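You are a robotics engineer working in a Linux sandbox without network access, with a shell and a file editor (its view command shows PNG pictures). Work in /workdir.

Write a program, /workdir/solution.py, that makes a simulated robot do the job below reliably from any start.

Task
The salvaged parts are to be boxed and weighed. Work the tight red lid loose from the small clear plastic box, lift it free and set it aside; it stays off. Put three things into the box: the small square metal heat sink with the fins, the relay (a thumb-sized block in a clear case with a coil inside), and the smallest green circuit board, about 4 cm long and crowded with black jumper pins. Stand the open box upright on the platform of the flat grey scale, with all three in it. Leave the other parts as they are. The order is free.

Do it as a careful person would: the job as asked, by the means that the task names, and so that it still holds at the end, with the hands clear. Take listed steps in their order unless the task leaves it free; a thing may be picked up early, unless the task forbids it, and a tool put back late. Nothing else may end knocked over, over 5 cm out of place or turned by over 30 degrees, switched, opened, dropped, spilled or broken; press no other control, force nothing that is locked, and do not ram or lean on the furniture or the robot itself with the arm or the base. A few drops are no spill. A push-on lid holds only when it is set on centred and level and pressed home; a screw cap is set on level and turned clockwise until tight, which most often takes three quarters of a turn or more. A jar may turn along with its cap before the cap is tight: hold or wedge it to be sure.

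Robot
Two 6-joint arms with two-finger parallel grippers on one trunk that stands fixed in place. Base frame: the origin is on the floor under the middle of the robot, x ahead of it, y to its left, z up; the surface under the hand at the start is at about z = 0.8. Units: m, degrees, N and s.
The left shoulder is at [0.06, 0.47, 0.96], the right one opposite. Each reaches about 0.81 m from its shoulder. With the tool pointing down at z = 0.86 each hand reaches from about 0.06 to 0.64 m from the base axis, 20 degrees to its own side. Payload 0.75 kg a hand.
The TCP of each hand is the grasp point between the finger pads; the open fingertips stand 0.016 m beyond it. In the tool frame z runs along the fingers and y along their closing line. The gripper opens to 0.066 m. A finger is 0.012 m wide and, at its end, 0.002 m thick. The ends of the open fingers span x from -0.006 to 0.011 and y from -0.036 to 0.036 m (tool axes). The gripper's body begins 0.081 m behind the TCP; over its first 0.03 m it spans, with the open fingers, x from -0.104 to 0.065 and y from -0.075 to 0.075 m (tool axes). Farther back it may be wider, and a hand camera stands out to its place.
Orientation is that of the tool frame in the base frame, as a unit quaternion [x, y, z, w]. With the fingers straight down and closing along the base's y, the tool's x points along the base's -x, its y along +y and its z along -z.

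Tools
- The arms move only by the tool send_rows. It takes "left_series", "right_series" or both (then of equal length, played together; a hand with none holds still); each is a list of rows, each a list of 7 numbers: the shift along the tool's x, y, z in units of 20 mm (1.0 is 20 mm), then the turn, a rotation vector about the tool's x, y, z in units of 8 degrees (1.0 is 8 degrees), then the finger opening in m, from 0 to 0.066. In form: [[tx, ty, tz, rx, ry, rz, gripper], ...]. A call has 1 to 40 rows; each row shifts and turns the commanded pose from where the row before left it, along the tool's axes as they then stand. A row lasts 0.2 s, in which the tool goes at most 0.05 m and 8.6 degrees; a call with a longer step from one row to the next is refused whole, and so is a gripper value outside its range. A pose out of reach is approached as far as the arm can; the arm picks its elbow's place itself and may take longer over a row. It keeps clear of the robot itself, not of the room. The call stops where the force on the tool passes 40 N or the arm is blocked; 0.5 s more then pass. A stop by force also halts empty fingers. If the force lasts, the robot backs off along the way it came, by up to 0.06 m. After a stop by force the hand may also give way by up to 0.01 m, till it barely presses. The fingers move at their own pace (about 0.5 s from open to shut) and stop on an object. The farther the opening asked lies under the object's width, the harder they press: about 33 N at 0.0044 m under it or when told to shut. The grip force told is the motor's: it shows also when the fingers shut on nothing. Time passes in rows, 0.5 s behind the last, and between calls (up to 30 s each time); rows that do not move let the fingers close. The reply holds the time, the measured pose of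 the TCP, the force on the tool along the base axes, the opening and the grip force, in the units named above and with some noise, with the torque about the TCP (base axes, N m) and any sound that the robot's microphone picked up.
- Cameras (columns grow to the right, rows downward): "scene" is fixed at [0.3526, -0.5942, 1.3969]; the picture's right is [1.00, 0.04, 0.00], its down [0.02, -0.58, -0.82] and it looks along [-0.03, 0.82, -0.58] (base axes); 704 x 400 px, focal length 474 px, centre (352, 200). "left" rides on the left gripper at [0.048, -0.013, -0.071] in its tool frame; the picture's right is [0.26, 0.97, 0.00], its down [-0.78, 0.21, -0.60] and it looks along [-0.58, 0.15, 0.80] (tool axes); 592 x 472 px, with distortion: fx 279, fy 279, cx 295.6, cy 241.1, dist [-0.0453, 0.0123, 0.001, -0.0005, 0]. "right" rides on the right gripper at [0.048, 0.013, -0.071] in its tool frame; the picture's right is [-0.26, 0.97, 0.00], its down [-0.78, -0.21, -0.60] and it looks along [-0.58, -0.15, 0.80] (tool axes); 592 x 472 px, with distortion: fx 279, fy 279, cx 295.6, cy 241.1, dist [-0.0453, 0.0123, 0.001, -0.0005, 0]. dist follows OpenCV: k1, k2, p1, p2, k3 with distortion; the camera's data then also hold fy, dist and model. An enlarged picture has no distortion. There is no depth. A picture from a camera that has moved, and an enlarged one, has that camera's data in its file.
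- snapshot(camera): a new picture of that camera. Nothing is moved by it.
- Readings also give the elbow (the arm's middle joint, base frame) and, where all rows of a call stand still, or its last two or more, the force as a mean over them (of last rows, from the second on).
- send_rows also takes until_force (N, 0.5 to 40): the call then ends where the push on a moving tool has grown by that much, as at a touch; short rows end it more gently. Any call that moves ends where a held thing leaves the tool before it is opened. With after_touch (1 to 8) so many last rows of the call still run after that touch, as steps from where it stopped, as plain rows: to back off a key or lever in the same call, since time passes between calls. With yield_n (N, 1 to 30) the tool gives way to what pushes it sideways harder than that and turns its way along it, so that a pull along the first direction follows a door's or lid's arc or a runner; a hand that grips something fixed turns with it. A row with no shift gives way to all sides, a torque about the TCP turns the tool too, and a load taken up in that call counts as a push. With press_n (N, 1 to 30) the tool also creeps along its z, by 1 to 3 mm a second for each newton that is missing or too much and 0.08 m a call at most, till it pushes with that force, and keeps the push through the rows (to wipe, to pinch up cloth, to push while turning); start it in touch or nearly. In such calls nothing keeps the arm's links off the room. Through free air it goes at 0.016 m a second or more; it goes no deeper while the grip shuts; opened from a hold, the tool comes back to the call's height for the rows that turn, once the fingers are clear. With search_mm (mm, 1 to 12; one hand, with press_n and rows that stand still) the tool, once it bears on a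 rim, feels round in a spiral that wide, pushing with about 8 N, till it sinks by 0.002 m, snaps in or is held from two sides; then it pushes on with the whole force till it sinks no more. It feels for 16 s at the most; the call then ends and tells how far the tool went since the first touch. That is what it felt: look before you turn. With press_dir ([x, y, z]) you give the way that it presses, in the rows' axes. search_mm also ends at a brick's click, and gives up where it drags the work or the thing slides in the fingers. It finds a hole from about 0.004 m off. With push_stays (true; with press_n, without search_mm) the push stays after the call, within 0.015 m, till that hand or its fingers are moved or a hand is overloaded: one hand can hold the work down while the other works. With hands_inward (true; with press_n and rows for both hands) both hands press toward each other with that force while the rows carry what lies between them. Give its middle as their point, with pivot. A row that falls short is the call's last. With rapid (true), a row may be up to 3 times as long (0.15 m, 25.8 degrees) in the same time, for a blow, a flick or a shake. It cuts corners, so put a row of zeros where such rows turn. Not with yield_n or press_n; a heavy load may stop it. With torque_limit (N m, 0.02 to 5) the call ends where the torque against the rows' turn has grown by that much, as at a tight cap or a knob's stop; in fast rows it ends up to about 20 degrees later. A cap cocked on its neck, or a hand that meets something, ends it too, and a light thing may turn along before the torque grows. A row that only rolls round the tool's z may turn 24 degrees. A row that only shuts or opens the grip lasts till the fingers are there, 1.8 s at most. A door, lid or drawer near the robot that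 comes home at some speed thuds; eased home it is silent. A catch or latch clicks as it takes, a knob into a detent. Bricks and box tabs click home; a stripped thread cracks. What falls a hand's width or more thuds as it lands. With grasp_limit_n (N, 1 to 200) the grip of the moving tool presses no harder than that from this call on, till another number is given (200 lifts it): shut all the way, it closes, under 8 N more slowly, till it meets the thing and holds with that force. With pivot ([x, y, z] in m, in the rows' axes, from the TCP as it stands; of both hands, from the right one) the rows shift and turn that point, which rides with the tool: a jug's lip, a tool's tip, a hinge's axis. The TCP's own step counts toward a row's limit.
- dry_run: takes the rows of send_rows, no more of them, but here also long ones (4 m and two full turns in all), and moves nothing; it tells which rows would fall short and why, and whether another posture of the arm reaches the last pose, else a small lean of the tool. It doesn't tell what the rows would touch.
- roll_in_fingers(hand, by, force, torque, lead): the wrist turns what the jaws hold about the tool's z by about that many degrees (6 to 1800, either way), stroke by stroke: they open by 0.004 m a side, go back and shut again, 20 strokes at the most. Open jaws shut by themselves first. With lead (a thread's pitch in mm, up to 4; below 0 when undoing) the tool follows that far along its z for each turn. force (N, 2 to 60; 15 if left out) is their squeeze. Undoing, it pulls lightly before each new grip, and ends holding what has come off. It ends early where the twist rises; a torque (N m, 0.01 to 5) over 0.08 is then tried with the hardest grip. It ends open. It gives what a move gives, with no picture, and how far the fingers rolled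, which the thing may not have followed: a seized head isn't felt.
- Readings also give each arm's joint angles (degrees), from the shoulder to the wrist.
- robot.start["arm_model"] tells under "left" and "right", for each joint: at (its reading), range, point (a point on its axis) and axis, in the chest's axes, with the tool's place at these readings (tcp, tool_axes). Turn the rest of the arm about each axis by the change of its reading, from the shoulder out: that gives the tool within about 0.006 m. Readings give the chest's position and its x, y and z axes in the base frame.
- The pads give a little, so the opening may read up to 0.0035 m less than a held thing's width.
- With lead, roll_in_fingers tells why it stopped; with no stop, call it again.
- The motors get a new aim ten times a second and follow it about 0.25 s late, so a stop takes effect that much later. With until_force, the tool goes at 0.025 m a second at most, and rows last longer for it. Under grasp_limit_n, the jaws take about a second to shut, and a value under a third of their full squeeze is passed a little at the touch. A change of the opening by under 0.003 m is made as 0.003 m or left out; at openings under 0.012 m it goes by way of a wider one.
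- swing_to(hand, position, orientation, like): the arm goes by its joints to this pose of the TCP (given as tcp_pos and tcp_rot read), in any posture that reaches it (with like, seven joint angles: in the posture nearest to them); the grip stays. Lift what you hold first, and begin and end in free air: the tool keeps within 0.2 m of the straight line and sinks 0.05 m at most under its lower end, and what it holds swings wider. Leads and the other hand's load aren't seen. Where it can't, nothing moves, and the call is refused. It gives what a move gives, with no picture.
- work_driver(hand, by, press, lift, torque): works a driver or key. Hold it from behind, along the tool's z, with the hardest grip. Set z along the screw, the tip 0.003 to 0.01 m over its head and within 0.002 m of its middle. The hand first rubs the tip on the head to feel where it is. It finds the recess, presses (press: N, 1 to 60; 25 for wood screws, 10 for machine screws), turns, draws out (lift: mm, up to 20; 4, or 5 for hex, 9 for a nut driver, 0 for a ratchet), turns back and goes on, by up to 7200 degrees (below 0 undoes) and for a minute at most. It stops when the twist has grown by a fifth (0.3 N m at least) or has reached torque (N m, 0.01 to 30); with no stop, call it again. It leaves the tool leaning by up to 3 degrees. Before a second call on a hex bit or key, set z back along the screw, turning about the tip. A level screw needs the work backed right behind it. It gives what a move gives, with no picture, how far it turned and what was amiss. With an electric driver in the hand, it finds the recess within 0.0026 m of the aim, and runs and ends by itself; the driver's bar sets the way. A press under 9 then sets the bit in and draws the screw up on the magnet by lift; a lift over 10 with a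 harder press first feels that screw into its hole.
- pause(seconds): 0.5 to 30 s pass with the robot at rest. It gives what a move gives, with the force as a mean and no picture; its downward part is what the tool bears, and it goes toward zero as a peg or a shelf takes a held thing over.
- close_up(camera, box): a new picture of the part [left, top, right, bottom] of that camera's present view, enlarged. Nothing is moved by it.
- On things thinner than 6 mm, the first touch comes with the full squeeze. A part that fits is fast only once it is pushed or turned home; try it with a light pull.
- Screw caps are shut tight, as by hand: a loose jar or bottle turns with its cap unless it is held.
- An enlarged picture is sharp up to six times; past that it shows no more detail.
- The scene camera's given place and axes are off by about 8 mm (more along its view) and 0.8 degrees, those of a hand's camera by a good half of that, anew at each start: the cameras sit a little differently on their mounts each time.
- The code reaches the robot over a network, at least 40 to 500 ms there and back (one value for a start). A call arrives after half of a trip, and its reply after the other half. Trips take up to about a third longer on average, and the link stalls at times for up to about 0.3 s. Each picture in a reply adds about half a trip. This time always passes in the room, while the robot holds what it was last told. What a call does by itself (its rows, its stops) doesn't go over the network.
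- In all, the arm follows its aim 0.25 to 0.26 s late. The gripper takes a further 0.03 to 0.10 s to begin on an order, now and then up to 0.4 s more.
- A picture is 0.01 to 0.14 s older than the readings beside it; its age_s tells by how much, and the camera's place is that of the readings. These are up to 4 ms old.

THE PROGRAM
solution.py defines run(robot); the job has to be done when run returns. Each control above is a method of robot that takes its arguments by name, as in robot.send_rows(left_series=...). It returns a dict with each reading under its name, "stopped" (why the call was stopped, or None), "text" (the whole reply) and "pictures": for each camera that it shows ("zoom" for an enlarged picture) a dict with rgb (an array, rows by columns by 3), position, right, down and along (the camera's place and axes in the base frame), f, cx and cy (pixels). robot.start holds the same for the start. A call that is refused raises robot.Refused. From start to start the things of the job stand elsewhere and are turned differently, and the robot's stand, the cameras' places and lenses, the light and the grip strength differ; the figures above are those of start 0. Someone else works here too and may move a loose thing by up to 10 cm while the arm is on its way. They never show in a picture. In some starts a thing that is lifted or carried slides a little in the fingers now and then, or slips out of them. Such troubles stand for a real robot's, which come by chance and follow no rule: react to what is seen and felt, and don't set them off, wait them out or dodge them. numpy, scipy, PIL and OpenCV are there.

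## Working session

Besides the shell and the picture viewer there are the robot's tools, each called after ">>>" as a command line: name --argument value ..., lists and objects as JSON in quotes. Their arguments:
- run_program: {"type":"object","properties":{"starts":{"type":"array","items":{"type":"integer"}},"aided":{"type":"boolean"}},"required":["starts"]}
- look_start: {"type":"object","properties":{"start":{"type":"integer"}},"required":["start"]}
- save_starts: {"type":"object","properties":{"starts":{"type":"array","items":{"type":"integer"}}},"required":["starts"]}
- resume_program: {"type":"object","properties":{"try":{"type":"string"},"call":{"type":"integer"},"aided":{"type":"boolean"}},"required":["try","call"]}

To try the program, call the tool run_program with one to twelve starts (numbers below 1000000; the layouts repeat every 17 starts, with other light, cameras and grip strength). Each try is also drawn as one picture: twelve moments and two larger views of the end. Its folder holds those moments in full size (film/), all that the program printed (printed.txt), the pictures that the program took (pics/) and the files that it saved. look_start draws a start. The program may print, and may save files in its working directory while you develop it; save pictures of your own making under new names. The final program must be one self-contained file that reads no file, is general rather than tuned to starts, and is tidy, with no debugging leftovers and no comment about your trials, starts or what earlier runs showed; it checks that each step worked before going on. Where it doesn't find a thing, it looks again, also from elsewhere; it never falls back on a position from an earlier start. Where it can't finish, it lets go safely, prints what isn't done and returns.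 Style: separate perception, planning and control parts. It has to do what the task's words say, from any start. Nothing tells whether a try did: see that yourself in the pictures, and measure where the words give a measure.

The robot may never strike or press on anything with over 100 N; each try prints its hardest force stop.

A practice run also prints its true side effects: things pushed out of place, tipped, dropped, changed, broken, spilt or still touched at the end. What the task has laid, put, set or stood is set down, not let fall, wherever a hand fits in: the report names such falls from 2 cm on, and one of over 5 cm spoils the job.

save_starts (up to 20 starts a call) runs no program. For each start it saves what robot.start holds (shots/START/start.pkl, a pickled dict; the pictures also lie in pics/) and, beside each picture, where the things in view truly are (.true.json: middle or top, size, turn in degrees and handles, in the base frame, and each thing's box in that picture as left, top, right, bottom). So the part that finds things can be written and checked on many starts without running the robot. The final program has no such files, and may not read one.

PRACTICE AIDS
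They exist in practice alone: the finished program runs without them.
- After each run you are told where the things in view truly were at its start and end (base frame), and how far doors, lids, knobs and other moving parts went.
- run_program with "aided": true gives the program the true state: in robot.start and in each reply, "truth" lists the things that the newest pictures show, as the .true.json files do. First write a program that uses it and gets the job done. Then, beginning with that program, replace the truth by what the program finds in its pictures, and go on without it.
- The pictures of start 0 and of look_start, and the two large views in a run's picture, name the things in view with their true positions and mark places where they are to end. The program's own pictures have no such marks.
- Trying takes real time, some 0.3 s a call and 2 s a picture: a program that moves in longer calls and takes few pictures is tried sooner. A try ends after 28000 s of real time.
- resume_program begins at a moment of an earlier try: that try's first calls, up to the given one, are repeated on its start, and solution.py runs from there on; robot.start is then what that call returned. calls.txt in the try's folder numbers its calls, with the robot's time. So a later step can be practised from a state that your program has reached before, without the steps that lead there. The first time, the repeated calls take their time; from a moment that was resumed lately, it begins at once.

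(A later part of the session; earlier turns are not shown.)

```bash
cd /workdir && cat dev/src/c_things.py
```

```text
# ======================================================================================
# Perception: matching shapes
# ======================================================================================

def rounded_outline(half_x, half_y, radius, z, steps=6):
    angles = np.concatenate([np.linspace(0, np.pi / 2, steps + 1) + k * np.pi / 2 for k in range(4)])
    corners = np.repeat([[1, 1], [-1, 1], [-1, -1], [1, -1]], steps + 1, 0) * [half_x - radius, half_y - radius]
    return np.c_[corners + radius * np.c_[np.cos(angles), np.sin(angles)], np.full(len(angles), z)]


def rectangle(half_x, half_y, z):
    return np.array([[half_x, half_y, z], [-half_x, half_y, z], [-half_x, -half_y, z], [half_x, -half_y, z]])


def block(xs, ys, zs):
    return np.array(list(itertools.product(xs, ys, zs)), float)


def corners_of(size):
    """The corners of a block that stands with its middle over the origin."""
    return block((-0.5, 0.5), (-0.5, 0.5), (0, 1)) * size


def segments(points, longest=0.045):
    """The straight pieces of a line through these points."""
    pieces = []
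        stops = np.linspace(a, b, 2 + int(np.linalg.norm(b - a) / longest))
        pieces += zip(stops, stops[1:])
    return np.array(pieces)


def loop(points, longest=0.045):
    return segments(np.vstack([points, points[:1]]), longest)


def outside_by(points, corners):
    """How far each point lies outside the convex hull of the corners; below zero inside."""
    hull = corners[cv2.convexHull(np.float32(corners), returnPoints=False)[:, 0]]
    run = np.roll(hull, -1, 0) - hull
    normals = np.c_[run[:, 1], -run[:, 0]] / (np.linalg.norm(run, axis=1)[:, None] + 1e-9)
    return ((points[:, None] - hull) * normals).sum(2).max(1)


def fit_outline(view, mask, shape, guess, level=True):
    """Shift and turn a shape till its silhouette matches the mask's edge; a level one keeps its height.

    Returns its pose and the share of the edge that fits.
    """
    edge = np.vstack(cv2.findContours(np.uint8(mask), cv2.RETR_EXTERNAL, cv2.CHAIN_APPROX_NONE)[0])[:, 0]
    free = ~np.pad(view.hidden[2:-2, 2:-2], 2, constant_values=True)
    edge = edge[free[edge[:, 1], edge[:, 0]]] + 0.5
    edge = edge[::1 + len(edge) // 250]
    if len(edge) < 20:
        return guess, 0.0
    per_metre = view.focal / np.linalg.norm(guess[:3, 3] - view.pose[:3, 3])
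    freedom = np.array([1, 1, 0, 0, 0, 20] if level else [1, 1, 1, 8, 8, 20])

    def misfit(change):
        placed = nudged(guess, change * freedom)
        gaps = np.min([outside_by(edge, view.project(apply(placed, piece))) for piece in shape], 0)
        return np.r_[(gaps + 0.45) / per_metre * 1000, change / 0.03]

    change = np.zeros(6)
    for scale in (8, 2, 0.6):
        change = least_squares(misfit, change, loss="cauchy", f_scale=scale, x_scale=0.003, max_nfev=20).x
    return nudged(guess, change * freedom), np.mean(abs(misfit(change)[:-6]) < 1.0 + 700 / per_metre)


def covered_share(view, mask, points):
    """How much of the hull of these points the mask fills, as far as it is in sight."""
    hull = cv2.fillConvexPoly(np.zeros(mask.shape, np.uint8), cv2.convexHull(np.int32(view.project(points))), 1)
    in_sight = (hull > 0) & ~view.hidden
    return (mask & in_sight).sum() / (in_sight.sum() + 1)


def blobs(mask, least):
    """The mask's connected regions of at least so many cells, largest first."""
    count, labels, stats, _ = cv2.connectedComponentsWithStats(np.uint8(mask))
    return [labels == k for k in sorted(range(1, count), key=lambda k: -stats[k, 4]) if stats[k, 4] >= least]


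def footprint(view, mask, z):
    """The pose (long side along y) and the size of the rectangle round a region, taken to lie at z."""
    edge = np.vstack(cv2.findContours(np.uint8(mask), cv2.RETR_EXTERNAL, cv2.CHAIN_APPROX_NONE)[0])[:, 0] + 0.5
    middle, size, angle = cv2.minAreaRect(np.float32(view.on_level(edge, z)[:, :2]))
    return flat_pose(*middle, wrapped(angle + 90 * (size[0] > size[1]), 180)), np.sort(size)


def slid(image, shift):
    return cv2.warpAffine(image, np.c_[np.eye(2), shift], image.shape[::-1], borderMode=cv2.BORDER_REPLICATE)


def colours_on(view, T, size):
    """The colours that the view shows on the middle of a block's top face."""
    spots = np.c_[np.mgrid[-0.4:0.4:24j, -0.4:0.4:24j].reshape(2, -1).T, np.ones(576)] * size
    column, row = np.floor(view.project(apply(T, spots))).astype(int).T
    inside = (column >= 0) & (column < view.rgb.shape[1]) & (row >= 0) & (row < view.rgb.shape[0])
    column, row = column[inside], row[inside]
    return blur(view.rgb, 1)[row, column][~view.hidden[row, column]] + 6


def plain_share(colours, spread, tint=1.4):
    """The share of these colours that are grey within a factor `tint` and alike within a factor `spread`."""
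    if not len(colours):
        return 0.0
    light = colours.mean(1)
    grey = colours.max(1) < tint * colours.min(1)
    return np.mean(grey & (abs(np.log(light / np.median(light))) < np.log(spread)))


class Lines:
    """How clearly each pixel of a view lies on a line of each direction, from 0 to 1."""

    ANGLES = np.arange(12) * np.pi / 12

    def __init__(self, view, middle):
        self.view = view
        self.per_metre = view.focal / np.linalg.norm(middle - view.pose[:3, 3])
        self.unseen = np.pad(view.hidden[1:-1, 1:-1], 1, constant_values=True)
        self.maps = None

    def steps(self, image, half):
        """Take steps in the image as lines; one of `half` counts as half clear."""
        sigma = max(1.0, 0.0004 * self.per_metre)
        dy, dx = np.gradient(blur(image, sigma) * 2.5 * sigma)
        strengths = np.maximum([abs(dy * np.cos(a) - dx * np.sin(a)) - 1.5 * abs(dx * np.cos(a) + dy * np.sin(a))
                                for a in self.ANGLES], 0)
        self.maps = np.float32(strengths / (strengths + half) * ~self.unseen)
        return self

    def streaks(self, image, half, wanted):
        """Take lone thin streaks that are higher than both their sides as lines, within the wanted area."""
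        width = max(1.6, 0.001 * self.per_metre)
        smooth, maps = blur(image, width / 2), []
        for a in self.ANGLES:
            along = np.array([np.cos(a), np.sin(a)]) * width
            line = sum(slid(smooth, k * along) for k in (-2, -1, 0, 1, 2)) / 5
            across = 1.3 * along[::-1] * [1, -1]
            strength = np.maximum(line - np.maximum(slid(line, across), slid(line, -across)), 0) * wanted
            clear = strength / (strength + half)
            maps.append(clear - blur(clear, 3 * width))
        self.maps = np.float32(maps) * ~self.unseen
        return self

    def widened(self, slack):
        size = 2 * int(slack * self.per_metre) + 1
        return np.array([cv2.dilate(plane, np.ones((size, size))) for plane in self.maps]) * ~self.unseen

    def support(self, frame, places, maps):
        """The mean of the maps along a wire frame's segments at each place, given as (x, y, yaw).

        What is out of sight counts a little against a place.
        """
        cos, sin = np.cos(places[:, 2:]), np.sin(places[:, 2:])
        x, y, z = frame.reshape(-1, 3).T
        ends = np.stack([places[:, :1] + cos * x - sin * y, places[:, 1:2] + sin * x + cos * y, z + 0 * cos], 2)
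        pixels = self.view.project(ends.reshape(-1, 3)).reshape(len(places), -1, 2, 2)
        run = pixels[:, :, 1] - pixels[:, :, 0]
        direction = np.round(np.arctan2(run[..., 1], run[..., 0]) / self.ANGLES[1]).astype(int) % len(self.ANGLES)
        total = missing = 0
        for share in (0.125, 0.375, 0.625, 0.875):
            spots = np.clip(pixels[:, :, 0] + run * share, 0, np.array(maps.shape[:0:-1]) - 1).astype(int)
            total = total + maps[direction, spots[..., 1], spots[..., 0]] / 4
            missing = missing + self.unseen[spots[..., 1], spots[..., 0]] / 4
        lengths = np.linalg.norm(frame[:, 1] - frame[:, 0], axis=1)
        return total @ lengths / ((1 - 0.7 * missing) @ lengths)

    def search(self, frame, middle, reach, period=180):
        """Likely poses of a wire frame on the level of `middle` and within reach of it, as (support, pose)."""
        frame = frame + UP * middle[2]
        step = np.r_[[np.linalg.norm(frame[..., :2], axis=2).max() / 9] * 2, np.radians(10)]
        offsets = np.arange(-reach, reach + step[0] / 2, step[0])
        spots = np.array([[middle[0] + x, middle[1] + y, frame[..., 2].mean()] for x in offsets for y in offsets])
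        spots = spots[self.view.shows(spots), :2]
        if not len(spots):
            return []
        maps = self.widened(0.7 * step[0])
        layers = [np.c_[spots, np.full(len(spots), yaw)] for yaw in np.radians(np.arange(0, period, 10))]
        scores = np.concatenate([self.support(frame, layer, maps) for layer in layers])
        places, seeds = np.vstack(layers), []
        for _ in range(16):
            seeds.append(places[scores.argmax()])
            scores[(abs(places - seeds[-1]) < 1.5 * step).all(1)] = 0
        fits = self.refined(frame, seeds, step, (2, 4, 9, 20))
        seeds = fits[0][1] + block(*[(-0.75, 0, 0.75)] * 2, (-0.3, 0.3)) * step
        fits += self.refined(frame, seeds, step, (4, 9, 20))[:1]
        return [(score, flat_pose(x, y, np.degrees(yaw), middle[2])) for score, (x, y, yaw) in fits]

    def refined(self, frame, places, step, divisions):
        """The best fit near each place, in ever finer parts of a step, as (support, place); the best first."""
        around = block(*[range(-2, 3)] * 3)
        for finer in divisions:
            maps = self.widened(0.7 * step[0] / finer)
            nearby = [place + around * step / finer for place in places]
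            places = [near[self.support(frame, near, maps).argmax()] for near in nearby]
        scores = self.support(frame, np.array(places), (self.maps + self.widened(0.0006)) / 2)
        return sorted(zip(scores, places), key=lambda fit: -fit[0])


# ======================================================================================
# Perception: the things of the job
# ======================================================================================
# A thing's frame lies under its middle, on whatever it stands on; its longer side runs along y.
# A finder looks within `reach` of `middle`, on that level, and yields sightings.
# A clarity of 1 or more is beyond doubt.

Sighting = collections.namedtuple("Sighting", "clarity pose size")

LID_SIZE = np.array([0.09, 0.13, 0.06])
BOX_SIZE = np.array([0.082, 0.122, 0.053])
SCALE_SIZE = np.array([0.17, 0.22, 0.018])
HEAT_SINK_SIZE = np.array([0.04, 0.04, 0.014])
RELAY_SIZE = np.array([0.026, 0.033, 0.021])
BOARD_SIZE = np.array([0.027, 0.039, 0.019])
PAN = np.array([0, 0.018, 0.018])
FLAP_FOOT = 0.0335
FIN_PITCH = 0.0055

# The lid as it sits on the box: its body and a flap at either end.
LID = [np.vstack([rounded_outline(0.045 - inset, 0.065 - inset, 0.0294 - inset, z) for inset, z in
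                  [(0, 0.043), (0, 0.0576), (0.0009, 0.0593), (0.0029, 0.06)]])]
LID += [block((-0.025, 0.025), (end * 0.0631, end * 0.0651), (FLAP_FOOT, 0.0545)) for end in (-1, 1)]
RIM = loop(rounded_outline(0.041, 0.061, 0.025, 0.052, 3))
SCALE_TOP = np.vstack([loop(rounded_outline(0.085, 0.11, 0.02, 0.018, 2), 0.08),
                       loop(rectangle(0.0305, 0.012, 0.018) - [0, 0.086, 0])])
FINS = np.vstack([segments(np.array([[x + side, -0.0215, 0.014], [x + side, 0.0215, 0.014]]), 0.03)
                  for x in (np.arange(8) - 3.5) * FIN_PITCH for side in (-0.00075, 0.00075)])


def brightness(view):
    return np.log(view.rgb.mean(2) + 10)


def tints(view):
    """How much yellower and how much greener than red each pixel is, whatever its brightness."""
    red, green, blue = np.moveaxis(np.log(blur(view.rgb, 0.7) + 15), 2, 0)
    return (red + green) / 2 - blue, green - red


def red_mask(rgb):
    red, green, blue = np.moveaxis(blur(rgb, 0.8), 2, 0)
    redness = red - green - np.maximum(1.5 * (green - blue), blue - green)
    core = grown(grown(redness > 0.2 * green + 4, -1), 1)
    return (redness > 0.42 * cv2.dilate(redness, np.ones((7, 7)))) & grown(core, 1) | grown(core, -2)


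def upright_half_turn(T):
    """The same pose of a thing that looks alike from both ends, with its yaw within 90 degrees of zero."""
    return T if T[0, 0] > 0 else T @ flat_pose(0, 0, 180, 0)


def find_lid(view, middle, reach):
    """The lid, in the frame of the box that it would sit on. It may lie level or askew."""
    for region in blobs(red_mask(view.rgb), 300)[:2]:
        rough, size = footprint(view, region, middle[2] + 0.053)
        starts = [flat_pose(*middle[:2], yaw, middle[2]) for yaw in (0, 60, 120)]
        if 0.04 < size[0] and size[1] < 0.2:
            starts += [at_height(rough, middle[2]) @ flat_pose(0, 0, yaw, 0) for yaw in (0, 90)]
        found, share = max((fit_outline(view, region, LID, start) for start in starts), key=lambda fit: fit[1])
        if share < 0.85:
            askew, better = fit_outline(view, region, LID, found, level=False)
            found, share = (askew, better - 0.1) if better - 0.1 > share else (found, share)
        if distance(found, middle) < reach and 0.5 < covered_share(view, region, apply(found, LID[0])):
            yield Sighting(share / 0.72, upright_half_turn(found), LID_SIZE)


def find_box(view, middle, reach):
    """The open box, by its rim."""
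    for support, found in Lines(view, middle + UP * 0.05).steps(brightness(view), 0.03).search(RIM, middle, reach):
        if plain_share(colours_on(view, found, BOX_SIZE), 1.35) > 0.35:
            yield Sighting(support / 0.72, upright_half_turn(found), BOX_SIZE)


def find_scale(view, middle, reach):
    """The scale, with its display towards -y."""
    for support, found in Lines(view, middle).steps(brightness(view), 0.06).search(SCALE_TOP, middle, reach, 360):
        if plain_share(colours_on(view, found, SCALE_SIZE), 1.3) > 0.6:
            yield Sighting(support / 0.6, found, SCALE_SIZE)


def ribbing(view, light, T):
    """A bonus where a heat sink's top in this pose repeats from fin to fin, less one for patchiness."""
    spots = block((np.arange(42) - 20.5) * FIN_PITCH / 7, np.linspace(-0.015, 0.015, 12), HEAT_SINK_SIZE[2:])
    pixels = np.float32(view.project(apply(T, spots)) - 0.5)[None]
    top = cv2.remap(light, pixels, None, cv2.INTER_LINEAR, borderMode=cv2.BORDER_REPLICATE).reshape(6, 7, 3, 4)
    repeating = top.mean((0, 2, 3)).var() / (top.var() + 1e-4)
    return min(0.3, 1.5 * repeating) - top.mean((1, 3)).std()


def find_heat_sink(view, middle, reach):
    """The heat sink, by its fins or, where they don't face up, by its outline against the bench."""
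    light = blur(brightness(view), 0.7)
    for support, found in Lines(view, middle).steps(brightness(view), 0.06).search(FINS, middle, reach):
        if plain_share(colours_on(view, found, HEAT_SINK_SIZE), 2.2, 1.8) > 0.8:
            yield Sighting((support + ribbing(view, light, found)) / 0.72, found, HEAT_SINK_SIZE)
    yellow = blur(tints(view)[0], 1)
    for region in blobs(grown(grown(yellow > -0.12, -3), 3) & ~view.hidden, 1500):
        rough, size = footprint(view, region, middle[2] + 0.01)
        if 0.015 < size[0] and 0.036 < size[1] < 0.08 and distance(rough, middle) < reach:
            for size, yaw in itertools.product((HEAT_SINK_SIZE, HEAT_SINK_SIZE[::-1]), (0, 90)):
                start = at_height(rough, middle[2]) @ flat_pose(0, 0, yaw, 0)
                found, share = fit_outline(view, region, [corners_of(size)], start)
                area = cv2.contourArea(cv2.convexHull(np.float32(view.project(apply(found, corners_of(size))))))
                if region.sum() > 0.75 * area and plain_share(colours_on(view, found, size), 2.2, 1.8) > 0.8:
                    yield Sighting(share / 0.92, found, size)


def find_relay(view, middle, reach):
    """The relay, by the yellowish edges of its clear case; it may lie on any side."""
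    yellow, green = tints(view)
    light = brightness(view) > np.percentile(brightness(view), 70)
    gaudy = (yellow - np.median(yellow[light]) > 0.45) | (abs(green - np.median(green[light])) > 0.2)
    lines = Lines(view, middle).streaks(yellow, 0.006, ~grown(gaudy, 3))
    end = rectangle(0.0124, 0.01, -0.016)
    case = np.vstack([loop(end), np.stack([end, end * [1, 1, -1]], 1)])
    for axes, needed in (([0, 2, 1], 0.42), ([1, 2, 0], 0.45), ([1, 0, 2], 0.45)):
        size = RELAY_SIZE[[0, 2, 1]][axes]
        for support, found in lines.search(case[..., axes] + UP * size[2] / 2, middle, reach, 360):
            yield Sighting(support / needed, found, size)


def find_board(view, middle, reach):
    """The small board: a patch of green that its plate just holds, with nothing green around."""
    top = TopView(view, middle, reach + 0.04, middle[2] + 0.009, 0.001)
    red, green, blue = np.moveaxis(blur(top.rgb, 0.6) + 6, 2, 0)
    greenness = green / np.maximum(red, blue) * top.seen
    is_green = greenness > 1.3
    if not is_green.any():
        return
    ground = top.seen & (greenness < 1.15) & ((blue > 1.25 * red) | (green > 1.2 * np.median(green[is_green])))
    cells = top.place(np.argwhere(np.ones_like(is_green))[:, ::-1])
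    wanted = ((abs(cells - middle)[:, :2] < reach).all(1) & view.shows(cells)).reshape(is_green.shape)
    grid = np.mgrid[-35:36, -35:36][::-1] / 1000
    for yaw in range(0, 180, 3):
        across, along = np.tensordot(about_z(-yaw)[:2, :2], grid, 1)
        beyond = np.maximum(abs(across) - BOARD_SIZE[0] / 2, abs(along) - BOARD_SIZE[1] / 2)
        inside = np.clip(0.5 - beyond / 0.001, 0, 1)
        around = np.float32((beyond > 0.002) & (beyond < 0.012))
        score = (cv2.filter2D(np.float32(is_green - 0.3 * ground - 0.3 * ~top.seen), -1, inside)
                 - cv2.filter2D(np.float32(2 * (greenness > 1.15) + 0.15 * ~top.seen), -1, around)) / inside.sum()
        _, most, _, cell = cv2.minMaxLoc(score * wanted)
        yield Sighting(most / 0.14, flat_pose(*top.place(np.array(cell))[0, :2], yaw, middle[2]), BOARD_SIZE)


class Thing:
    """Something to be found, and where it was last seen.

    It stands on one of `levels`, and shows well from `height` over the bench in a picture `span` wide.
    """

    def __init__(self, name, finder, levels, height, span):
        self.name, self.finder, self.levels, self.height, self.span = name, finder, levels, height, span
        self.pose = self.size = self.doubted_at = None

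    def middle(self):
        return apply(self.pose, UP * self.size[2] / 2)

    def outline(self):
        return apply(self.pose, loop(rectangle(*self.size[:2] / 2, 0), 0.02)[:, 0])

    def spot_in(self, view, middle, reach, clarity=1.0, levels=None):
        """Take note of the thing if the view shows it clearly enough. Returns whether it does."""
        sightings = [sighting for level in levels or self.levels
                     for sighting in self.finder(view, np.r_[middle[:2], level], reach)]
        best = max(sightings, key=lambda sighting: sighting.clarity, default=None)
        if best is None or best.clarity < clarity:
            return False
        self.pose, self.size = best.pose, best.size
        return True

    def spot_in_any(self, views, middle, reach, clarity=1.0):
        """Take note of the thing from the last of these views that shows it. Returns whether one does."""
        return any(self.spot_in(view, middle, reach, clarity) for view in views[::-1])

    def stays_in(self, view):
        """Whether the view shows the thing where it was last seen, rather than somewhere near."""
        place = self.pose[:3, 3]
        sightings = list(self.finder(view, place, 0.012)) + list(self.finder(view, place, 0.04))
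        there = max((sighting.clarity for sighting in sightings if distance(sighting.pose, place) < 0.009), default=0)
        return there > 0.7 and not any(sighting.clarity > max(1, 1.15 * there) for sighting in sightings)
```

```bash
cd /workdir && cat dev/src/f_job.py
```

```text
# ======================================================================================
# The job
# ======================================================================================

# Ways to wedge the lid, taken in turn: the end that is held, and the height of the wedging fingers.
WEDGINGS = [(1, 0.021), (1, 0.024), (-1, 0.021)]


def first(options, otherwise):
    for option in options:
        return option
    raise Trouble(otherwise)


class Job:
    """The steps of the job. Each starts from what it sees, and raises Trouble if it did not work."""

    def __init__(self, robot):
        self.link = Link(robot)
        self.mishaps = (Trouble, robot.Refused, ValueError, cv2.error)
        self.arms = self.left, self.right = Arm(self.link, "left"), Arm(self.link, "right")
        self.busy = self.left
        self.lid = Thing("lid", find_lid, [BENCH, BENCH - FLAP_FOOT], 0.2, None)
        self.box = Thing("box", find_box, [BENCH], 0.2, 0.21)
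        self.scale = Thing("scale", find_scale, [BENCH], 0.27, None)
        self.relay = Thing("relay", find_relay, [BENCH + 0.002], 0.18, 0.19)
        self.board = Thing("circuit board", find_board, [BENCH + 0.002], 0.18, 0.19)
        self.heat_sink = Thing("heat sink", find_heat_sink, [BENCH], 0.18, 0.19)
        # Two parts lie at the ends of the box's floor, and the heat sink across them.
        self.places = {self.relay: [0, -0.024, 0.003], self.board: [0, 0.021, 0.003], self.heat_sink: [0, 0, 0.023]}
        self.bench_views = []
        self.bench = None
        self.wedgings = itertools.cycle(WEDGINGS)

    # ---- getting about -----------------------------------------------------------------

    def park(self, arm):
        goal = pose([0.33, arm.side * 0.42, 1.08], aim(0, 90))
        if np.linalg.norm(arm.pose[:3, 3] - goal[:3, 3]) > 0.03:
            arm.rise()
            arm.grip = OPEN
            arm.travel(goal)

    def bring(self, arm, goal, alone=True):
        """Take a hand to a pose by way of the travelling height, the other arm making room."""
        if alone:
            self.park(self.right if arm is self.left else self.left)
            self.busy = arm
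        arm.rise()
        arm.travel(at_height(goal, max(goal[2, 3], CLEAR)))
        if goal[2, 3] < CLEAR:
            arm.move(goal, step=0.015)

    def clear_hands(self):
        """Put back what is still held, and lift both hands clear."""
        for arm in self.arms:
            if arm.load:
                self.bring(arm, at_height(arm.load.taken_at, CLEAR), alone=False)
                arm.move(arm.load.taken_at, step=0.008, free=False)
                arm.release(arm.width + 0.012)
            arm.rise()
            arm.fingers(OPEN)

    # ---- looking -----------------------------------------------------------------------

    def look_round(self):
        """See roughly where the box is, with the fixed camera or else with the hands' cameras."""
        ahead = np.array([0.42, 0.0, BENCH])
        scene = View(self.link.call("snapshot", camera="scene")["pictures"]["scene"])
        if not self.lid.spot_in(scene, ahead, 0.6, 0.8, [BENCH]):
            self.find(self.lid, ahead, 0.4, 0.8)

    def calibrate(self):
        """Learn where the cameras sit on the hands and how far the joint readings are off."""
        for arm in self.arms:
            arm.travel(pose([0.45, arm.side * 0.37, 1.39], aim(-arm.side * 14, 0)))
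            mount = mount_from_fingers(arm.look(), arm.model.mount)
            if mount is not None:
                arm.model.mount = mount
        for arm in self.arms:
            self.park(arm)
        self.look_round()
        middle = np.r_[self.lid.pose[:2, 3], BENCH]
        shots, self.bench_views = [], []
        for index, arm in enumerate(self.arms):
            for goal in survey_poses(arm.model, middle, arm.side, 8):
                self.bring(arm, goal)
                self.bench_views.append(arm.look())
                shots.append((index, arm.joints(), BenchMarks(self.bench_views[-1], middle + [0, arm.side * 0.05, 0])))
        if min(calibrate([arm.model for arm in self.arms], shots)) < 5:
            raise Trouble("the views of the bench do not agree")
        for view, (index, q, _) in zip(self.bench_views, shots):
            view.pose = self.arms[index].model.camera(q)

    def view_of(self, spot, height, span=None, swing=0.0):
        """A view of a spot on the bench from whichever hand suits; None if neither can see it."""
        spot = np.r_[spot[:2], BENCH]
        for arm in sorted(self.arms, key=lambda arm: -arm.side * (spot[1] + 0.05) - 0.15 * (arm is self.busy)):
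            goal = viewpoint(arm.model, spot, height, -arm.side * swing)
            if goal is not None:
                arm.grip = OPEN
                self.bring(arm, goal)
                return arm.look(spot + UP * 0.02, span) if span else arm.look()
        return None

    def find(self, thing, near=None, radius=0.25, clarity=1.0, levels=None):
        """Look for a thing where it was last seen, or `near` there, and then all round."""
        centre = thing.pose[:3, 3] if near is None else near
        for spot, swing in search_spots(centre, radius):
            view = self.view_of(spot, thing.height, thing.span, swing)
            if view is None:
                continue
            if thing in self.places:
                for other in self.places:
                    if other is not thing and other.pose is None:
                        other.spot_in(view, spot, 0.12)
            if thing.spot_in(view, spot, 0.12 if thing.span else 0.25, clarity, levels):
                if distance(thing.pose, spot) > 0.04:
                    view = self.view_of(thing.pose[:3, 3], thing.height, thing.span)
                    if view is not None and not thing.spot_in(view, thing.pose[:3, 3], 0.03, 0.85 * clarity, levels):
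                        continue
                return
        if thing in self.places:
            thing.pose = None
        raise Trouble(f"the {thing.name} is not to be seen")

    def confirm(self, arm, thing, span=None):
        """Glance at a thing from close by, to be sure that it has not been moved meanwhile.

        One that was doubted, and was then found in the same place, is not doubted again.
        """
        doubted_at, thing.doubted_at = thing.doubted_at, None
        if doubted_at is not None and distance(thing.pose, doubted_at) < 0.005:
            return
        if not thing.stays_in(arm.look(thing.middle(), span) if span else arm.look()):
            thing.doubted_at = thing.pose[:3, 3]
            raise Trouble(f"the {thing.name} seems to have been moved")

    # ---- the lid -----------------------------------------------------------------------

    def lid_is_loose(self):
        sounds = " ".join(self.link.sounds)
        return sounds.rfind("pop") > sounds.rfind("snap")

    def loosen_lid(self):
        """Wedge the box between both hands: one holds the tub while the other ramps up under a flap."""
        box = self.lid.pose
        end, height = next(self.wedgings)
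        holder, wedge = self.arms[::end]
        holder.grip = OPEN
        self.bring(holder, end_pose(box, end, 0.085, 0.022, 45))
        self.bring(wedge, at_height(end_pose(box, -end, 0.09, 0, 48), CLEAR), alone=False)
        self.confirm(wedge, self.lid)
        wedge.grip = 0.036
        wedge.move(end_pose(box, -end, 0.09, height, 48), step=0.015)
        holder.move(end_pose(box, end, 0.053, 0.022, 45), step=0.01, within=0.002)
        wedge.move(end_pose(box, -end, 0.06, height, 48), step=0.01, free=False)
        for away in np.arange(0.048, 0.022, -0.005):
            if self.lid_is_loose() or holder.move(end_pose(box, end, away, 0.022, 45), free=False):
                break
        wedge.move(end_pose(box, -end, 0.095, 0.024, 48), step=0.01)
        holder.move(end_pose(box, end, 0.085, 0.024, 45), step=0.01)
        for arm in self.arms:
            arm.rise()
        if not self.lid_is_loose():
            raise Trouble("the lid did not come loose")

    def lid_lies_aside(self):
        middle = apply(self.lid.pose, UP * 0.05)
        return middle[2] < BENCH + 0.035 and self.bench.at(middle) > 0.04

    def set_lid_aside(self):
        grasps = [(arm, start, grasp) for start, grasp in flap_grasps(self.lid.pose) for arm in self.arms
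                  if within_reach(arm.model, start, grasp)]
        options = ((arm, start, grasp, lid_rest(arm.model, self.bench, self.lid.pose, grasp, self.box.pose, margin))
                   for margin in (0.035, 0.025, 0.015, 0.005) for arm, start, grasp in grasps)
        arm, start, grasp, rest = first((option for option in options if option[3] is not None),
                                        "the lid cannot be taken to a free place")
        arm.grip = OPEN
        self.bring(arm, at_height(start, CLEAR))
        self.confirm(arm, self.lid)
        arm.move(start, step=0.015)
        arm.move(grasp, step=0.01, within=0.002)
        try:
            arm.take(self.lid, 0.043, 0.056)
        except Trouble:
            arm.move(start, step=0.01)
            raise
        if not self.lid_is_loose():
            arm.release(OPEN)
            arm.move(start, step=0.01)
            raise Trouble("the lid has snapped shut again")
        height = max(grasp[2, 3], BENCH + 0.05) + 0.03
        arm.move(at_height(grasp, height), step=0.008)
        arm.move(at_height(rest, height))
        arm.move(rest, step=0.01, free=False)
        arm.release(OPEN)
        arm.move(shifted(arm.pose, UP * 0.012 - 0.02 * unit(rest[:3, 2] * [1, 1, 0])))

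    def open_box(self):
        if self.bench is None or not self.lid_is_loose():
            beside = self.lid.pose[:3, 3] + [-0.03, 0.22, 0]
            views = [view for view in self.bench_views + [self.view_of(beside, 0.27)] if view is not None]
            self.bench = FreeBench(views, beside)
            self.heat_sink.spot_in_any(views, beside, 0.18, 0.8)
        self.find(self.lid)
        if not self.lid_is_loose():
            self.loosen_lid()
            self.find(self.lid)
        if self.box.pose is None:
            self.box.pose = at_height(self.lid.pose, BENCH)
        if not self.lid_lies_aside():
            self.set_lid_aside()
            self.find(self.lid)
            if not self.lid_lies_aside():
                raise Trouble("the lid does not lie clear on the bench")
        self.find(self.box)

    # ---- the parts ---------------------------------------------------------------------

    def best_grasp(self, part):
        crosswise = 80 if part is self.relay else 18
        options = [(arm, grasp) for arm in self.arms
                   for grasp in part_grasps(arm.model, part, crosswise, (self.box, self.lid))]
        options.sort(key=lambda option: option[1].cost + 10 * (option[0] is self.right))
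        return first(options, f"the {part.name} is out of reach")

    def make_room(self, part):
        """Stand the box a little further from a part that lies too near it to be taken."""
        others = [other for other in self.places if other.pose is not None and not self.is_over_box(other)]
        self.carry_box_to(roomier_spot(self.box.pose, [part, self.lid] + others))
        self.find(self.box)
        self.find(part)

    def pick(self, part):
        """Take hold of a part and lift it. Returns the arm that holds it."""
        arm, grasp = self.best_grasp(part)
        if clearance(np.vstack([grasp.sweep, part.outline()]), self.box.pose, BOX_SIZE) < 0.001:
            self.make_room(part)
            arm, grasp = self.best_grasp(part)
        arm.grip = OPEN
        self.bring(arm, grasp.start)
        self.confirm(arm, part, 0.12)
        arm.fingers(grasp.width + PLAY)
        arm.move(grasp.pose, step=0.008, within=0.0025, free=False)
        arm.take(part, grasp.width - 0.006, grasp.width + 0.009)
        arm.rise()
        return arm

    def lower_into_box(self, arm, part):
        in_hand = arm.load.in_hand.copy()
        in_hand[1, 3] = 0
        goal = release_pose(arm.model, self.box.pose, part.size, in_hand, arm.width + 0.001, self.places[part])
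        if goal is None:
            raise Trouble(f"the box is out of reach with the {part.name}")
        self.bring(arm, at_height(goal, CLEAR))
        self.confirm(arm, self.box)
        arm.move(goal, step=0.008, free=False)
        arm.release(arm.width + 0.007)
        arm.rise()

    def is_over_box(self, part):
        beside, _ = gaps(part.middle(), self.box.pose, BOX_SIZE)
        return beside[0] < -0.003

    def shows_in_box(self, part):
        """Look into the box for a part, and round it. A part let go over it that is not outside is in it."""
        self.find(self.box)
        view = self.busy.look(self.box.middle(), self.box.span)
        floor = self.box.pose[:3, 3] + UP * 0.003
        was_over = self.is_over_box(part)
        if part.spot_in(view, floor, 0.035, 0.8, [floor[2], floor[2] + 0.02]):
            return self.is_over_box(part)
        return self.is_over_box(part) if part.spot_in(view, floor, 0.12) else was_over

    def box_part(self, part):
        if self.box.doubted_at is not None:
            self.find(self.box)
        if part.pose is None:
            self.find(part, self.box.pose[:3, 3] + [0.1, 0.08, 0], 0.5)
        elif distance(part.pose, self.box.middle()) < 0.09 and self.shows_in_box(part):
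            return
        else:
            self.find(part)
        self.lower_into_box(self.pick(part), part)
        if not self.shows_in_box(part):
            raise Trouble(f"the {part.name} is not in the box")

    # ---- the scale ---------------------------------------------------------------------

    def box_is_on_pan(self):
        x, y, _ = apply(inverse(self.scale.pose), self.box.pose[:3, 3]) - PAN
        return abs(x) < 0.02 and abs(y) < 0.025

    def carry_box_to(self, spot):
        """Pinch a wall of the box, carry it level and stand it on a spot."""
        options = ((arm, start, grasp, goal) for stretch in (48, 38) for start, grasp in wall_grasps(self.box.pose)
                   for arm in self.arms if within_reach(arm.model, start, grasp, stretch=stretch)
                   for goal in set_down_poses(self.box.pose, grasp, spot)
                   if within_reach(arm.model, goal, stretch=stretch))
        arm, start, grasp, goal = first(options, "no arm can carry the box")
        arm.grip = OPEN
        self.bring(arm, start)
        self.confirm(arm, self.box)
        arm.fingers(0.02)
        arm.move(grasp, step=0.008, within=0.0025)
        arm.take(self.box, 0.002, 0.012)
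        height = goal[2, 3] + 0.03
        arm.move(at_height(grasp, height), step=0.008, within=0.004)
        arm.move(at_height(goal, height), step=0.015)
        arm.move(shifted(goal, UP * -0.002), step=0.005, free=False)
        arm.release(0.02)
        arm.move(goal @ inverse(grasp) @ start, step=0.01)

    def weigh(self):
        if self.scale.pose is None:
            seen = self.scale.spot_in_any(self.bench_views, self.box.middle(), 0.4)
            self.find(self.scale, None if seen else self.box.middle(), 0.5)
        elif self.scale.doubted_at is not None:
            self.find(self.scale)
        self.find(self.box, clarity=0.9)
        if not self.box_is_on_pan():
            pan = apply(self.scale.pose, PAN)
            self.box.levels = [BENCH, (BENCH + pan[2]) / 2, pan[2]]
            self.carry_box_to(pan)
            self.find(self.box, clarity=0.85, levels=[pan[2]])
        self.confirm(self.busy, self.scale)
        if not self.box_is_on_pan():
            raise Trouble("the box does not stand on the pan")

    # ---- the whole ---------------------------------------------------------------------

    def persist(self, tries, step, *arguments):
        """Try a step until it works. Returns whether it did."""
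        for _ in range(tries):
            try:
                step(*arguments)
                return True
            except self.mishaps as mishap:
                print(f"Setback: {mishap}.")
            try:
                self.clear_hands()
            except self.mishaps as mishap:
                print(f"Setback: {mishap}.")
        return False

    def work(self):
        """Do the job. Returns what is left undone."""
        if not (self.persist(2, self.calibrate) and self.persist(7, self.open_box)):
            return ["the box is not open, filled or weighed"]
        undone = [f"the {part.name} is not in the box" for part in self.places
                  if not self.persist(6, self.box_part, part)]
        if not self.persist(5, self.weigh):
            undone.append("the box is not on the scale")
        return undone


def run(robot):
    job = Job(robot)
    undone = job.work()
    for arm in job.arms:
        job.persist(2, job.park, arm)
    print("Not done: " + "; ".join(undone) + "." if undone else "Done.")
```

```bash
cd /workdir && cat dev/src/d_planning.py dev/src/e_control.py
```

```text
# ======================================================================================
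# Planning
# ======================================================================================

CLEAR = BENCH + 0.1     # the height at which a hand travels
PLAY = 0.017            # how much wider than a part the fingers come down round it

# The hand in its tool frame. A section of a finger is (z, thickness, least x, most x).
FINGER_SECTIONS = np.linspace([0.016, 0.002, -0.006, 0.011], [-0.05, 0.028, -0.025, 0.023], 12)
FINGERTIP = np.array([[-0.006, 0, 0.016], [0.011, 0, 0.016]])
HAND_UNDERSIDE = block([0.065], (-0.015, 0.015), (-0.06, -0.09))
HAND_BODY = block([0.065], (-0.075, 0, 0.075), (-0.08, -0.14))

Grasp = collections.namedtuple("Grasp", "cost start pose width sweep")


def reach(model, goal, stretch=40.0):
    """The true joint angles for a tool pose if the arm holds it with ease, else None.

    Ease means a bent wrist and an elbow that is `stretch` degrees or more from its limit of reach.
    """
    chain = model.chain
    wrist = goal[:3, 3] - 0.2 * goal[:3, 2] - chain.points[1]
    if np.linalg.norm(wrist) > 0.605:
        return None
    waist = np.arctan2(wrist[1], wrist[0]) * chain.axes[0][2]
    q = np.r_[waist, np.radians([25, 75, 0, 60, 0])]
    for joint in (3, 5):
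        trials = [np.r_[q[:joint], angle, q[joint + 1:]] for angle in np.radians([0, -70, 70, -140, 140])]
        column = 2 if joint == 3 else 1
        q = max(trials, key=lambda trial: chain.forward(trial)[:3, column] @ goal[:3, column])
    q = chain.solve(goal, q)
    if q is None:
        return None
    elbow, forearm, wrist_bend, roll = np.degrees(q[2:])
    return q if stretch <= elbow <= 145 and abs(forearm) < 120 and 20 < wrist_bend < 120 and abs(roll) < 165 else None


def looking_at(model, spot, height, axes):
    """The tool pose that puts the camera `height` over a spot, which shows above the fingertips."""
    sight = unit(axes @ (model.mount[:3, 2] - 0.25 * model.mount[:3, 1]))
    camera = spot - sight * height / -sight[2] if sight[2] < -0.3 else spot + UP
    return pose(camera - axes @ model.mount[:3, 3], axes)


def survey_poses(model, middle, side, count):
    """Views of the bench around `middle` in postures that differ as much as they can."""
    options = []
    for along, height, heading, pitch, roll in itertools.product(
            (-0.03, 0.1) if side > 0 else (0.05, -0.1), (0.17, 0.25), (0, 45, 90), (60, 85), (-35, 35)):
        spot = np.r_[middle[:2] + [-0.06, along], BENCH]
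        axes = aim(-side * heading, pitch, roll)
        goal = looking_at(model, spot, height, axes)
        q = reach(model, goal, 50)
        if q is not None and goal[2, 3] > BENCH + 0.11 and q[2] < np.radians(125):
            options.append((q, goal))
    chosen = options[:1]
    while len(chosen) < min(count, len(options)):
        chosen.append(max(options, key=lambda option: min(
            np.linalg.norm((option[0] - q) * [2, 2, 1.5, 1, 1, 0.6]) for q, _ in chosen)))
    return [goal for _, goal in sorted(chosen, key=lambda option: option[0][5])]


def bearing(model, point):
    """The heading from the arm's shoulder to a point."""
    x, y = (point - model.chain.points[1])[:2]
    return np.degrees(np.arctan2(y, x))


def within_reach(model, *goals, stretch=38.0):
    """Whether the arm holds these poses with ease, and can rise from them to the travelling height."""
    return all(reach(model, goal, stretch) is not None
               and reach(model, at_height(goal, max(goal[2, 3], CLEAR)), 30) is not None for goal in goals)


def viewpoint(model, spot, height, swing=0.0):
    """A tool pose with a view of the spot, as steep as the arm's reach allows; None if there is none."""
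    for pitch in (85, 75, 65, 55):
        goal = looking_at(model, spot, height, aim(bearing(model, spot) + swing, pitch))
        if goal[2, 3] > CLEAR - 0.005 and reach(model, goal, 45) is not None:
            return goal
    return None


def search_spots(centre, radius):
    """Where to look for something near `centre`, the nearest first, as (spot, swing of the view)."""
    grid = [centre + [0.13 * i, 0.13 * j + 0.065 * (i % 2), 0] for i in range(-3, 4) for j in range(-5, 6)]
    grid = [spot for spot in grid if np.linalg.norm(spot - centre) < radius and 0.25 < spot[0] < 0.7]
    grid.sort(key=lambda spot: np.linalg.norm(spot - centre))
    return [(centre, 0), (centre, 40)] + [(spot, 0) for spot in grid[1:]]


def gaps(points, T, size):
    """How far each point is beside, and how far above, a thing with round corners; below zero inside."""
    local = apply(inverse(T), np.atleast_2d(points))
    beside = np.linalg.norm(np.maximum(abs(local[:, :2]) - size[:2] / 2 + 0.025, 0), axis=1) - 0.025
    return beside, local[:, 2] - size[2]


def clearance(points, T, size):
    return np.maximum(*gaps(points, T, size)).min()


def hand_points(opening):
    """Points on the fingers and the underside of the hand, in the tool frame."""
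    return np.vstack([block(xs, np.outer((-1, 1), (opening / 2, opening / 2 + thickness)).ravel(), [z])
                      for z, thickness, *xs in FINGER_SECTIONS] + [HAND_UNDERSIDE])


def part_grasps(model, part, crosswise, obstacles):
    """Grasps of a part across its sides; `crosswise` is the cost of taking it by its ends."""
    depth = max(0.0025, part.size[2] - 0.02)
    for quarter, skew in itertools.product(range(4), (0, -10, 10, -20, 20)):
        heading = yaw_of(part.pose) + 90 * (quarter + 1) + skew
        off_line = abs(wrapped(heading - bearing(model, part.middle())))
        width = part.size[quarter % 2]
        cost = 2.5 * abs(skew) + 0.15 * off_line + crosswise * (width > 0.03)
        for pitch in range(90, 37, -4) if off_line < 120 else ():
            axes = aim(heading, pitch)
            position = part.pose[:3, 3] - axes @ [0.003, 0, 0.008]
            position[2] = part.pose[2, 3] + depth - (FINGERTIP @ axes[2]).min()
            grasp, start = pose(position, axes), pose(position + UP * (min(part.size[2], 0.021) + 0.008), axes)
            if within_reach(model, grasp):
                sweep = np.vstack([apply(start, hand_points(OPEN)), apply(grasp, hand_points(width + PLAY))])
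                squeeze = sum(max(0, 0.004 - clearance(sweep, thing.pose, thing.size)) for thing in obstacles)
                yield Grasp(cost + 90 - pitch + 4000 * squeeze, start, grasp, width, sweep)
                if not squeeze:
                    break


def roomier_spot(box, things):
    """A place a little way off, where the box stands as far as it can from these things."""
    points = np.vstack([thing.outline() for thing in things])
    options = [shifted(box, about_z(heading) @ [0.045, 0, 0]) for heading in range(0, 360, 30)]
    return max(options, key=lambda T: clearance(points, T, BOX_SIZE))[:3, 3]


def room_in_box(points, end):
    """How far points in the box's frame can shift towards one end before the first meets a wall."""
    x, y, z = points[points[:, 2] < 0.055].T
    if (abs(x) > 0.034 + 0.13 * z).any():
        return -np.inf
    return (np.minimum(0.051 + 0.13 * z, 0.057 + 0.186 * z - abs(x)) - end * y).min()


def release_pose(model, box, size, in_hand, width, place):
    """The tool pose that holds a part as near over `place` (box frame) as the fingers allow; or None.

    The fingers open along the box's long axis, where there is room for them.
    """
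    heading = bearing(model, box[:3, 3]) - yaw_of(box)
    heading -= wrapped(heading, 180)
    fingers = np.vstack([finger_outline(width + 0.004, side) for side in (-1, 1)])
    options = []
    for pitch, lean, aside in itertools.product(range(90, 57, -4), range(0, 360, 30), (0, -0.004, 0.004, 0.008)):
        if pitch == 90 and lean:
            continue
        axes = aim(lean, pitch, lean - heading)
        corners = apply(pose([0, 0, 0], axes) @ in_hand, corners_of(size))
        points = np.vstack([corners, fingers @ axes.T])
        shift = np.r_[[aside, 0] - corners.mean(0)[:2], place[2] + 0.001 - points[:, 2].min()]
        rooms = {side: room_in_box(points + shift, side) for side in (-1, 1)}
        if rooms[-1] + rooms[1] > 0:
            along = np.clip(place[1], -rooms[-1], rooms[1])
            tilt = np.degrees(np.arccos(min(1, axes[2] @ in_hand[:3, 2])))
            cost = 1000 * abs(along - place[1]) + 300 * abs(aside) + 0.13 * tilt + 0.1 * (90 - pitch)
            options.append((cost, box @ pose(shift + [0, along, 0], axes)))
    return next((goal for _, goal in sorted(options, key=lambda option: option[0]) if within_reach(model, goal)), None)


def end_pose(box, end, away, height, pitch):
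    """A tool pose at one end of the box (+1 or -1), with the fingers pointing at it."""
    return box @ pose([0, end * away, height], aim(-90 * end, pitch))


def flap_grasps(lid):
    """Grasps of the lid by the side edges of a flap, each with the pose to start from.

    The hand comes steeply enough to stay off the bench, also where the lid lies askew.
    """
    for pitch, end in itertools.product((42, 50, 36, 60, 70), (1, -1)):
        start, grasp = end_pose(lid, end, 0.095, 0.056, pitch), end_pose(lid, end, 0.071, 0.05, pitch)
        lift = UP * max(0, BENCH + 0.002 - apply(grasp, FINGERTIP)[:, 2].min())
        if grasp[2, 2] < -np.sin(np.radians(35)):
            yield shifted(start, lift), shifted(grasp, lift)


def wall_grasps(box):
    """Pinches of a long wall of the open box, each with the pose to start from; the steepest first.

    The fingers lean as the wall does, and come down along it.
    """
    for wall, pitch, end in itertools.product((-1, 1), (78, 70, 62, 55, 48, 43), (-1, 1)):
        on_wall = box @ pose([wall * 0.0385, 0, 0.046], turn([0, np.radians(11 * wall), 0]))
        yield on_wall @ pose(UP * 0.034, aim(-90 * end, pitch)), on_wall @ pose([0, 0, 0], aim(-90 * end, pitch))


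def set_down_poses(held, grasp, spot):
    """Tool poses that stand a held thing level on a spot, those that turn it least first."""
    for swing in sorted(range(-75, 76, 15), key=abs):
        yield pose(spot, about_z(yaw_of(held) + swing)) @ inverse(held) @ grasp


class FreeBench:
    """How far each place on the bench is from anything that is not bare bench top.

    The last of the views has the final word on what it shows.
    """

    CELL = 0.004

    def __init__(self, views, middle):
        votes = 0
        for view in views:
            self.top = top = TopView(view, middle, 0.6, BENCH, self.CELL)
            weight = top.seen * (top.grain < 0.005) * np.where((view is views[-1]) & (top.grain < 0.002), 100, 1)
            votes = votes + weight * np.where(is_bench(top.rgb, 1.5), 1.1, -1)
        bare = grown(grown(votes > 0, 3), -3)
        self.room = cv2.distanceTransform(np.pad(np.uint8(bare[1:-1, 1:-1]), 1), cv2.DIST_L2, 5) * self.CELL

    def at(self, points):
        """The least room at any of these points."""
        column, row = np.clip(self.top.cells(points).round().astype(int), 0, len(self.room) - 1).T
        return self.room[row, column].min()

    def spots(self, room):
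        """Places on a coarse grid with at least this much room around them."""
        return self.top.place(np.argwhere(self.room[::3, ::3] >= room)[:, ::-1] * 3)


def lid_rest(model, bench, lid, grasp, box, margin):
    """A tool pose that lays the held lid on bench that is free by `margin` round it and the hand; or None."""
    outline = apply(inverse(grasp) @ lid, LID[0][::8])
    fingers = block([0], (-0.042, 0.042), (0.01, -0.025))
    for spot in sorted(bench.spots(0.045 + margin), key=lambda spot: distance(lid, spot)):
        for goal in set_down_poses(lid, grasp, spot - UP * FLAP_FOOT):
            goal = shifted(goal, UP * max(0, BENCH + 0.001 - apply(goal, FINGERTIP)[:, 2].min()))
            low = apply(goal, np.vstack([outline, fingers, HAND_UNDERSIDE]))
            high = apply(goal, np.vstack([outline, HAND_BODY]))
            from_box = np.linalg.norm((high - box[:3, 3])[:, :2], axis=1).min()
            if bench.at(low) > margin and from_box > 0.08 + margin and within_reach(model, goal, stretch=42):
                return goal
    return None


# ======================================================================================
# Control
# ======================================================================================

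Load = collections.namedtuple("Load", "thing in_hand width taken_at")


class Link:
    """The robot, its newest readings and the sounds heard so far."""

    def __init__(self, robot):
        self.robot = robot
        self.readings = dict(robot.start)
        self.sounds = []

    def call(self, tool, **arguments):
        reply = getattr(self.robot, tool)(**arguments)
        self.readings.update(reply)
        self.sounds += [line for line in reply["text"].splitlines() if line.startswith("heard")]
        return reply


class Arm:
    """One arm, moved in true base coordinates with its sag and friction allowed for."""

    SAG = np.radians([0, -1.55, -0.8, -4.0, -3.0, 0])
    FRICTION = np.radians([0.12, 0.43, 0.45, 0.13, 0.2, 0.2])
    LOAD_FRICTION = np.radians([0, 0.8, 0, 0, 0, 0])
    CREEP = np.radians([0.06, 0.14, 0.17, 0.13, 0.16, 0.16])

    def __init__(self, link, name):
        self.link, self.name = link, name
        self.side = 1 if name == "left" else -1
        start = link.readings
        chest = pose(start["chest position"], Rotation.from_matrix(np.transpose(start["chest axes"])).as_matrix())
        self.chain = Chain(start["arm_model"][name], chest)
        self.model = HandModel(self.chain, inverse(self.chain.tool) @ camera_pose(start["pictures"][name]))
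        self.grip = OPEN
        self.load = None
        self.sense = np.zeros(6)
        self.halted = False
        self.command = self.command_for(self.joints())

    def reading(self, what):
        return self.link.readings[f"{self.name}_{what}"]

    @property
    def width(self):
        return self.reading("gripper_width")

    @property
    def pose(self):
        return self.model.tool(self.joints())

    def joints(self):
        """The joint angles, as the mean of their own reading and that of the tool's pose."""
        read = np.radians(self.reading("joint angles"))[Chain.JOINTS]
        tool = pose(self.reading("tcp_pos"), Rotation.from_quat(self.reading("tcp_rot")).as_matrix())
        solved = self.chain.solve(tool, read)
        return read if solved is None else (read + solved) / 2

    def command_for(self, q):
        """The commanded pose under which the joints, turning as they last did, stop at q."""
        load = self.chain.load(q)
        return self.chain.forward(q + self.SAG * load + self.sense * (self.FRICTION + self.LOAD_FRICTION * abs(load)))

    def look(self, around=None, span=None):
        """A picture from the hand's camera; with `around`, enlarged to about `span` metres there."""
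        if around is None:
            picture = self.link.call("snapshot", camera=self.name)["pictures"][self.name]
            return self.placed(picture)
        whole = View(self.link.robot.start["pictures"][self.name])
        whole.pose = self.model.camera(self.joints())
        size = np.array(whole.rgb.shape[1::-1])
        half = size / size[1] * whole.focal * span / 2 / np.linalg.norm(around - whole.pose[:3, 3])
        half = np.clip(half, size / 12, size / 2)
        middle = np.clip(whole.project(around)[0], half, size - half)
        box = [int(v) for v in np.r_[middle - half, middle + half]]
        return self.placed(self.link.call("close_up", camera=self.name, box=box)["pictures"]["zoom"])

    def placed(self, picture):
        """The picture as a view with the camera's true pose and the fingers masked."""
        view = View(picture)
        view.pose = self.model.camera(self.joints())
        view.hidden = finger_mask(view, self.model.mount, self.width)
        if self.load and self.load.thing.size[1] < OPEN:
            view.cover(apply(self.pose @ self.load.in_hand, corners_of(self.load.thing.size)))
        return view

    def send(self, commands):
        """Play commanded poses as rows. Returns why the robot stopped, or None."""
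        steps = [step for A, B in zip([self.command] + commands, commands) for step in between(A, B, 0.045, 8.3)]
        for first in range(0, len(steps), 40):
            rows = []
            for step in steps[first:first + 40]:
                change = inverse(self.command) @ step
                rows.append([*change[:3, 3] / 0.02, *np.degrees(turn_vector(change[:3, :3])) / 8, self.grip])
                self.command = step
            series = {self.name + "_series": np.array(rows).tolist()}
            stopped = self.link.call("send_rows", **series)["stopped"]
            if stopped:
                self.command, self.halted = self.chain.forward(self.joints()), True
            self.check_load()
            if stopped:
                return stopped
        return None

    def check_load(self):
        """Make sure that what the hand holds is still there; else note where it fell."""
        if self.load and self.width < 0.35 * self.load.width:
            thing, fell = self.load.thing, self.pose @ self.load.in_hand
            thing.pose, self.load = flat_pose(*fell[:2, 3], yaw_of(fell), thing.levels[0]), None
            raise Trouble(f"the {thing.name} slipped out of the fingers")

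    def follow(self, path, free=True):
        """Take the tool along true poses. In free air the command is then tied to the readings anew.

        A stop wipes out the allowance for sag and friction; it is faded in over half of the next path.
        """
        q = turning_point = self.joints()
        lacking = difference(self.command_for(q), self.command) * self.halted
        commands, self.halted = [], False
        for goal, fade in zip(path, np.linspace(1, -1, len(path) + 1)[1:].clip(0)):
            q = self.chain.solve(goal, q + self.model.offsets)
            if q is None:
                raise Trouble(f"the {self.name} arm cannot reach {goal[:3, 3].round(3)}")
            q = q - self.model.offsets
            moved = ((q - turning_point) * self.sense > 0) | (abs(q - turning_point) > np.radians(0.1))
            self.sense = np.where(moved, np.sign(q - turning_point), self.sense)
            turning_point = np.where(moved, q, turning_point)
            commands.append(nudged(self.command_for(q - self.sense * self.CREEP * (len(path) < 3)), lacking * fade))
        stopped = self.send(commands)
        if free and not stopped:
            self.command = self.command_for(self.joints())
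        return stopped

    def move(self, goal, step=0.02, within=None, free=True):
        """Go straight to a pose, easing in and out; with `within`, correct till it is that near.

        The joints' friction alone can set off a force stop, so only a repeated stop counts.
        In free air that is a mishap; else it is returned.
        """
        for _ in range(4):
            start = self.pose
            change = difference(start, goal)
            count = len(between(start, goal, step, 250 * step)) + 1
            telling = within is not None or np.linalg.norm(change[:3]) > 0.025
            stopped = self.follow([nudged(start, change * share) for share in eased(count)], free and telling)
            if not stopped and (within is None or np.linalg.norm(difference(self.pose, goal)[:3]) < within):
                break
        if stopped and free:
            raise Trouble(f"the {self.name} arm is blocked")
        return stopped

    def travel(self, goal):
        """Go straight through free air, the hand turning the way that suits the joints."""
        end = reach(self.model, goal, 25)
        if end is None:
            raise Trouble(f"the {self.name} arm cannot reach {goal[:3, 3].round(3)}")
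        for _ in range(5):
            start, q = self.pose, self.joints() + self.model.offsets
            count = int(max(np.linalg.norm(difference(start, goal)[:3]) / 0.03, np.degrees(abs(end - q)).max() / 6)) + 2
            path = [pose(start[:3, 3] + (goal - start)[:3, 3] * share,
                         self.chain.forward(q + (end - q) * share)[:3, :3]) for share in eased(count)]
            if not self.follow(path):
                return
        raise Trouble(f"the {self.name} arm is blocked")

    def rise(self):
        if self.pose[2, 3] < CLEAR - 0.008:
            self.move(at_height(self.pose, CLEAR), step=0.015)

    def fingers(self, opening):
        self.grip, self.load = min(opening, OPEN), None
        self.send([self.command] * 4)

    def take(self, thing, least, most):
        """Shut the fingers on a thing that should be between `least` and `most` wide there."""
        opening = self.grip
        self.fingers(0.0)
        if not least < self.width < most:
            self.fingers(opening)
            raise Trouble(f"the fingers missed the {thing.name}")
        self.load = Load(thing, inverse(self.pose) @ thing.pose, self.width, self.pose)

    def release(self, opening):
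        """Open the fingers and note where the held thing now is."""
        thing, stands = self.load.thing, self.pose @ self.load.in_hand
        thing.pose = flat_pose(*stands[:2, 3], yaw_of(stands), stands[2, 3])
        self.fingers(opening)


def eased(count):
    shares = np.arange(1, count + 1) / count
    return shares - 0.12 * np.sin(2 * np.pi * shares)
```

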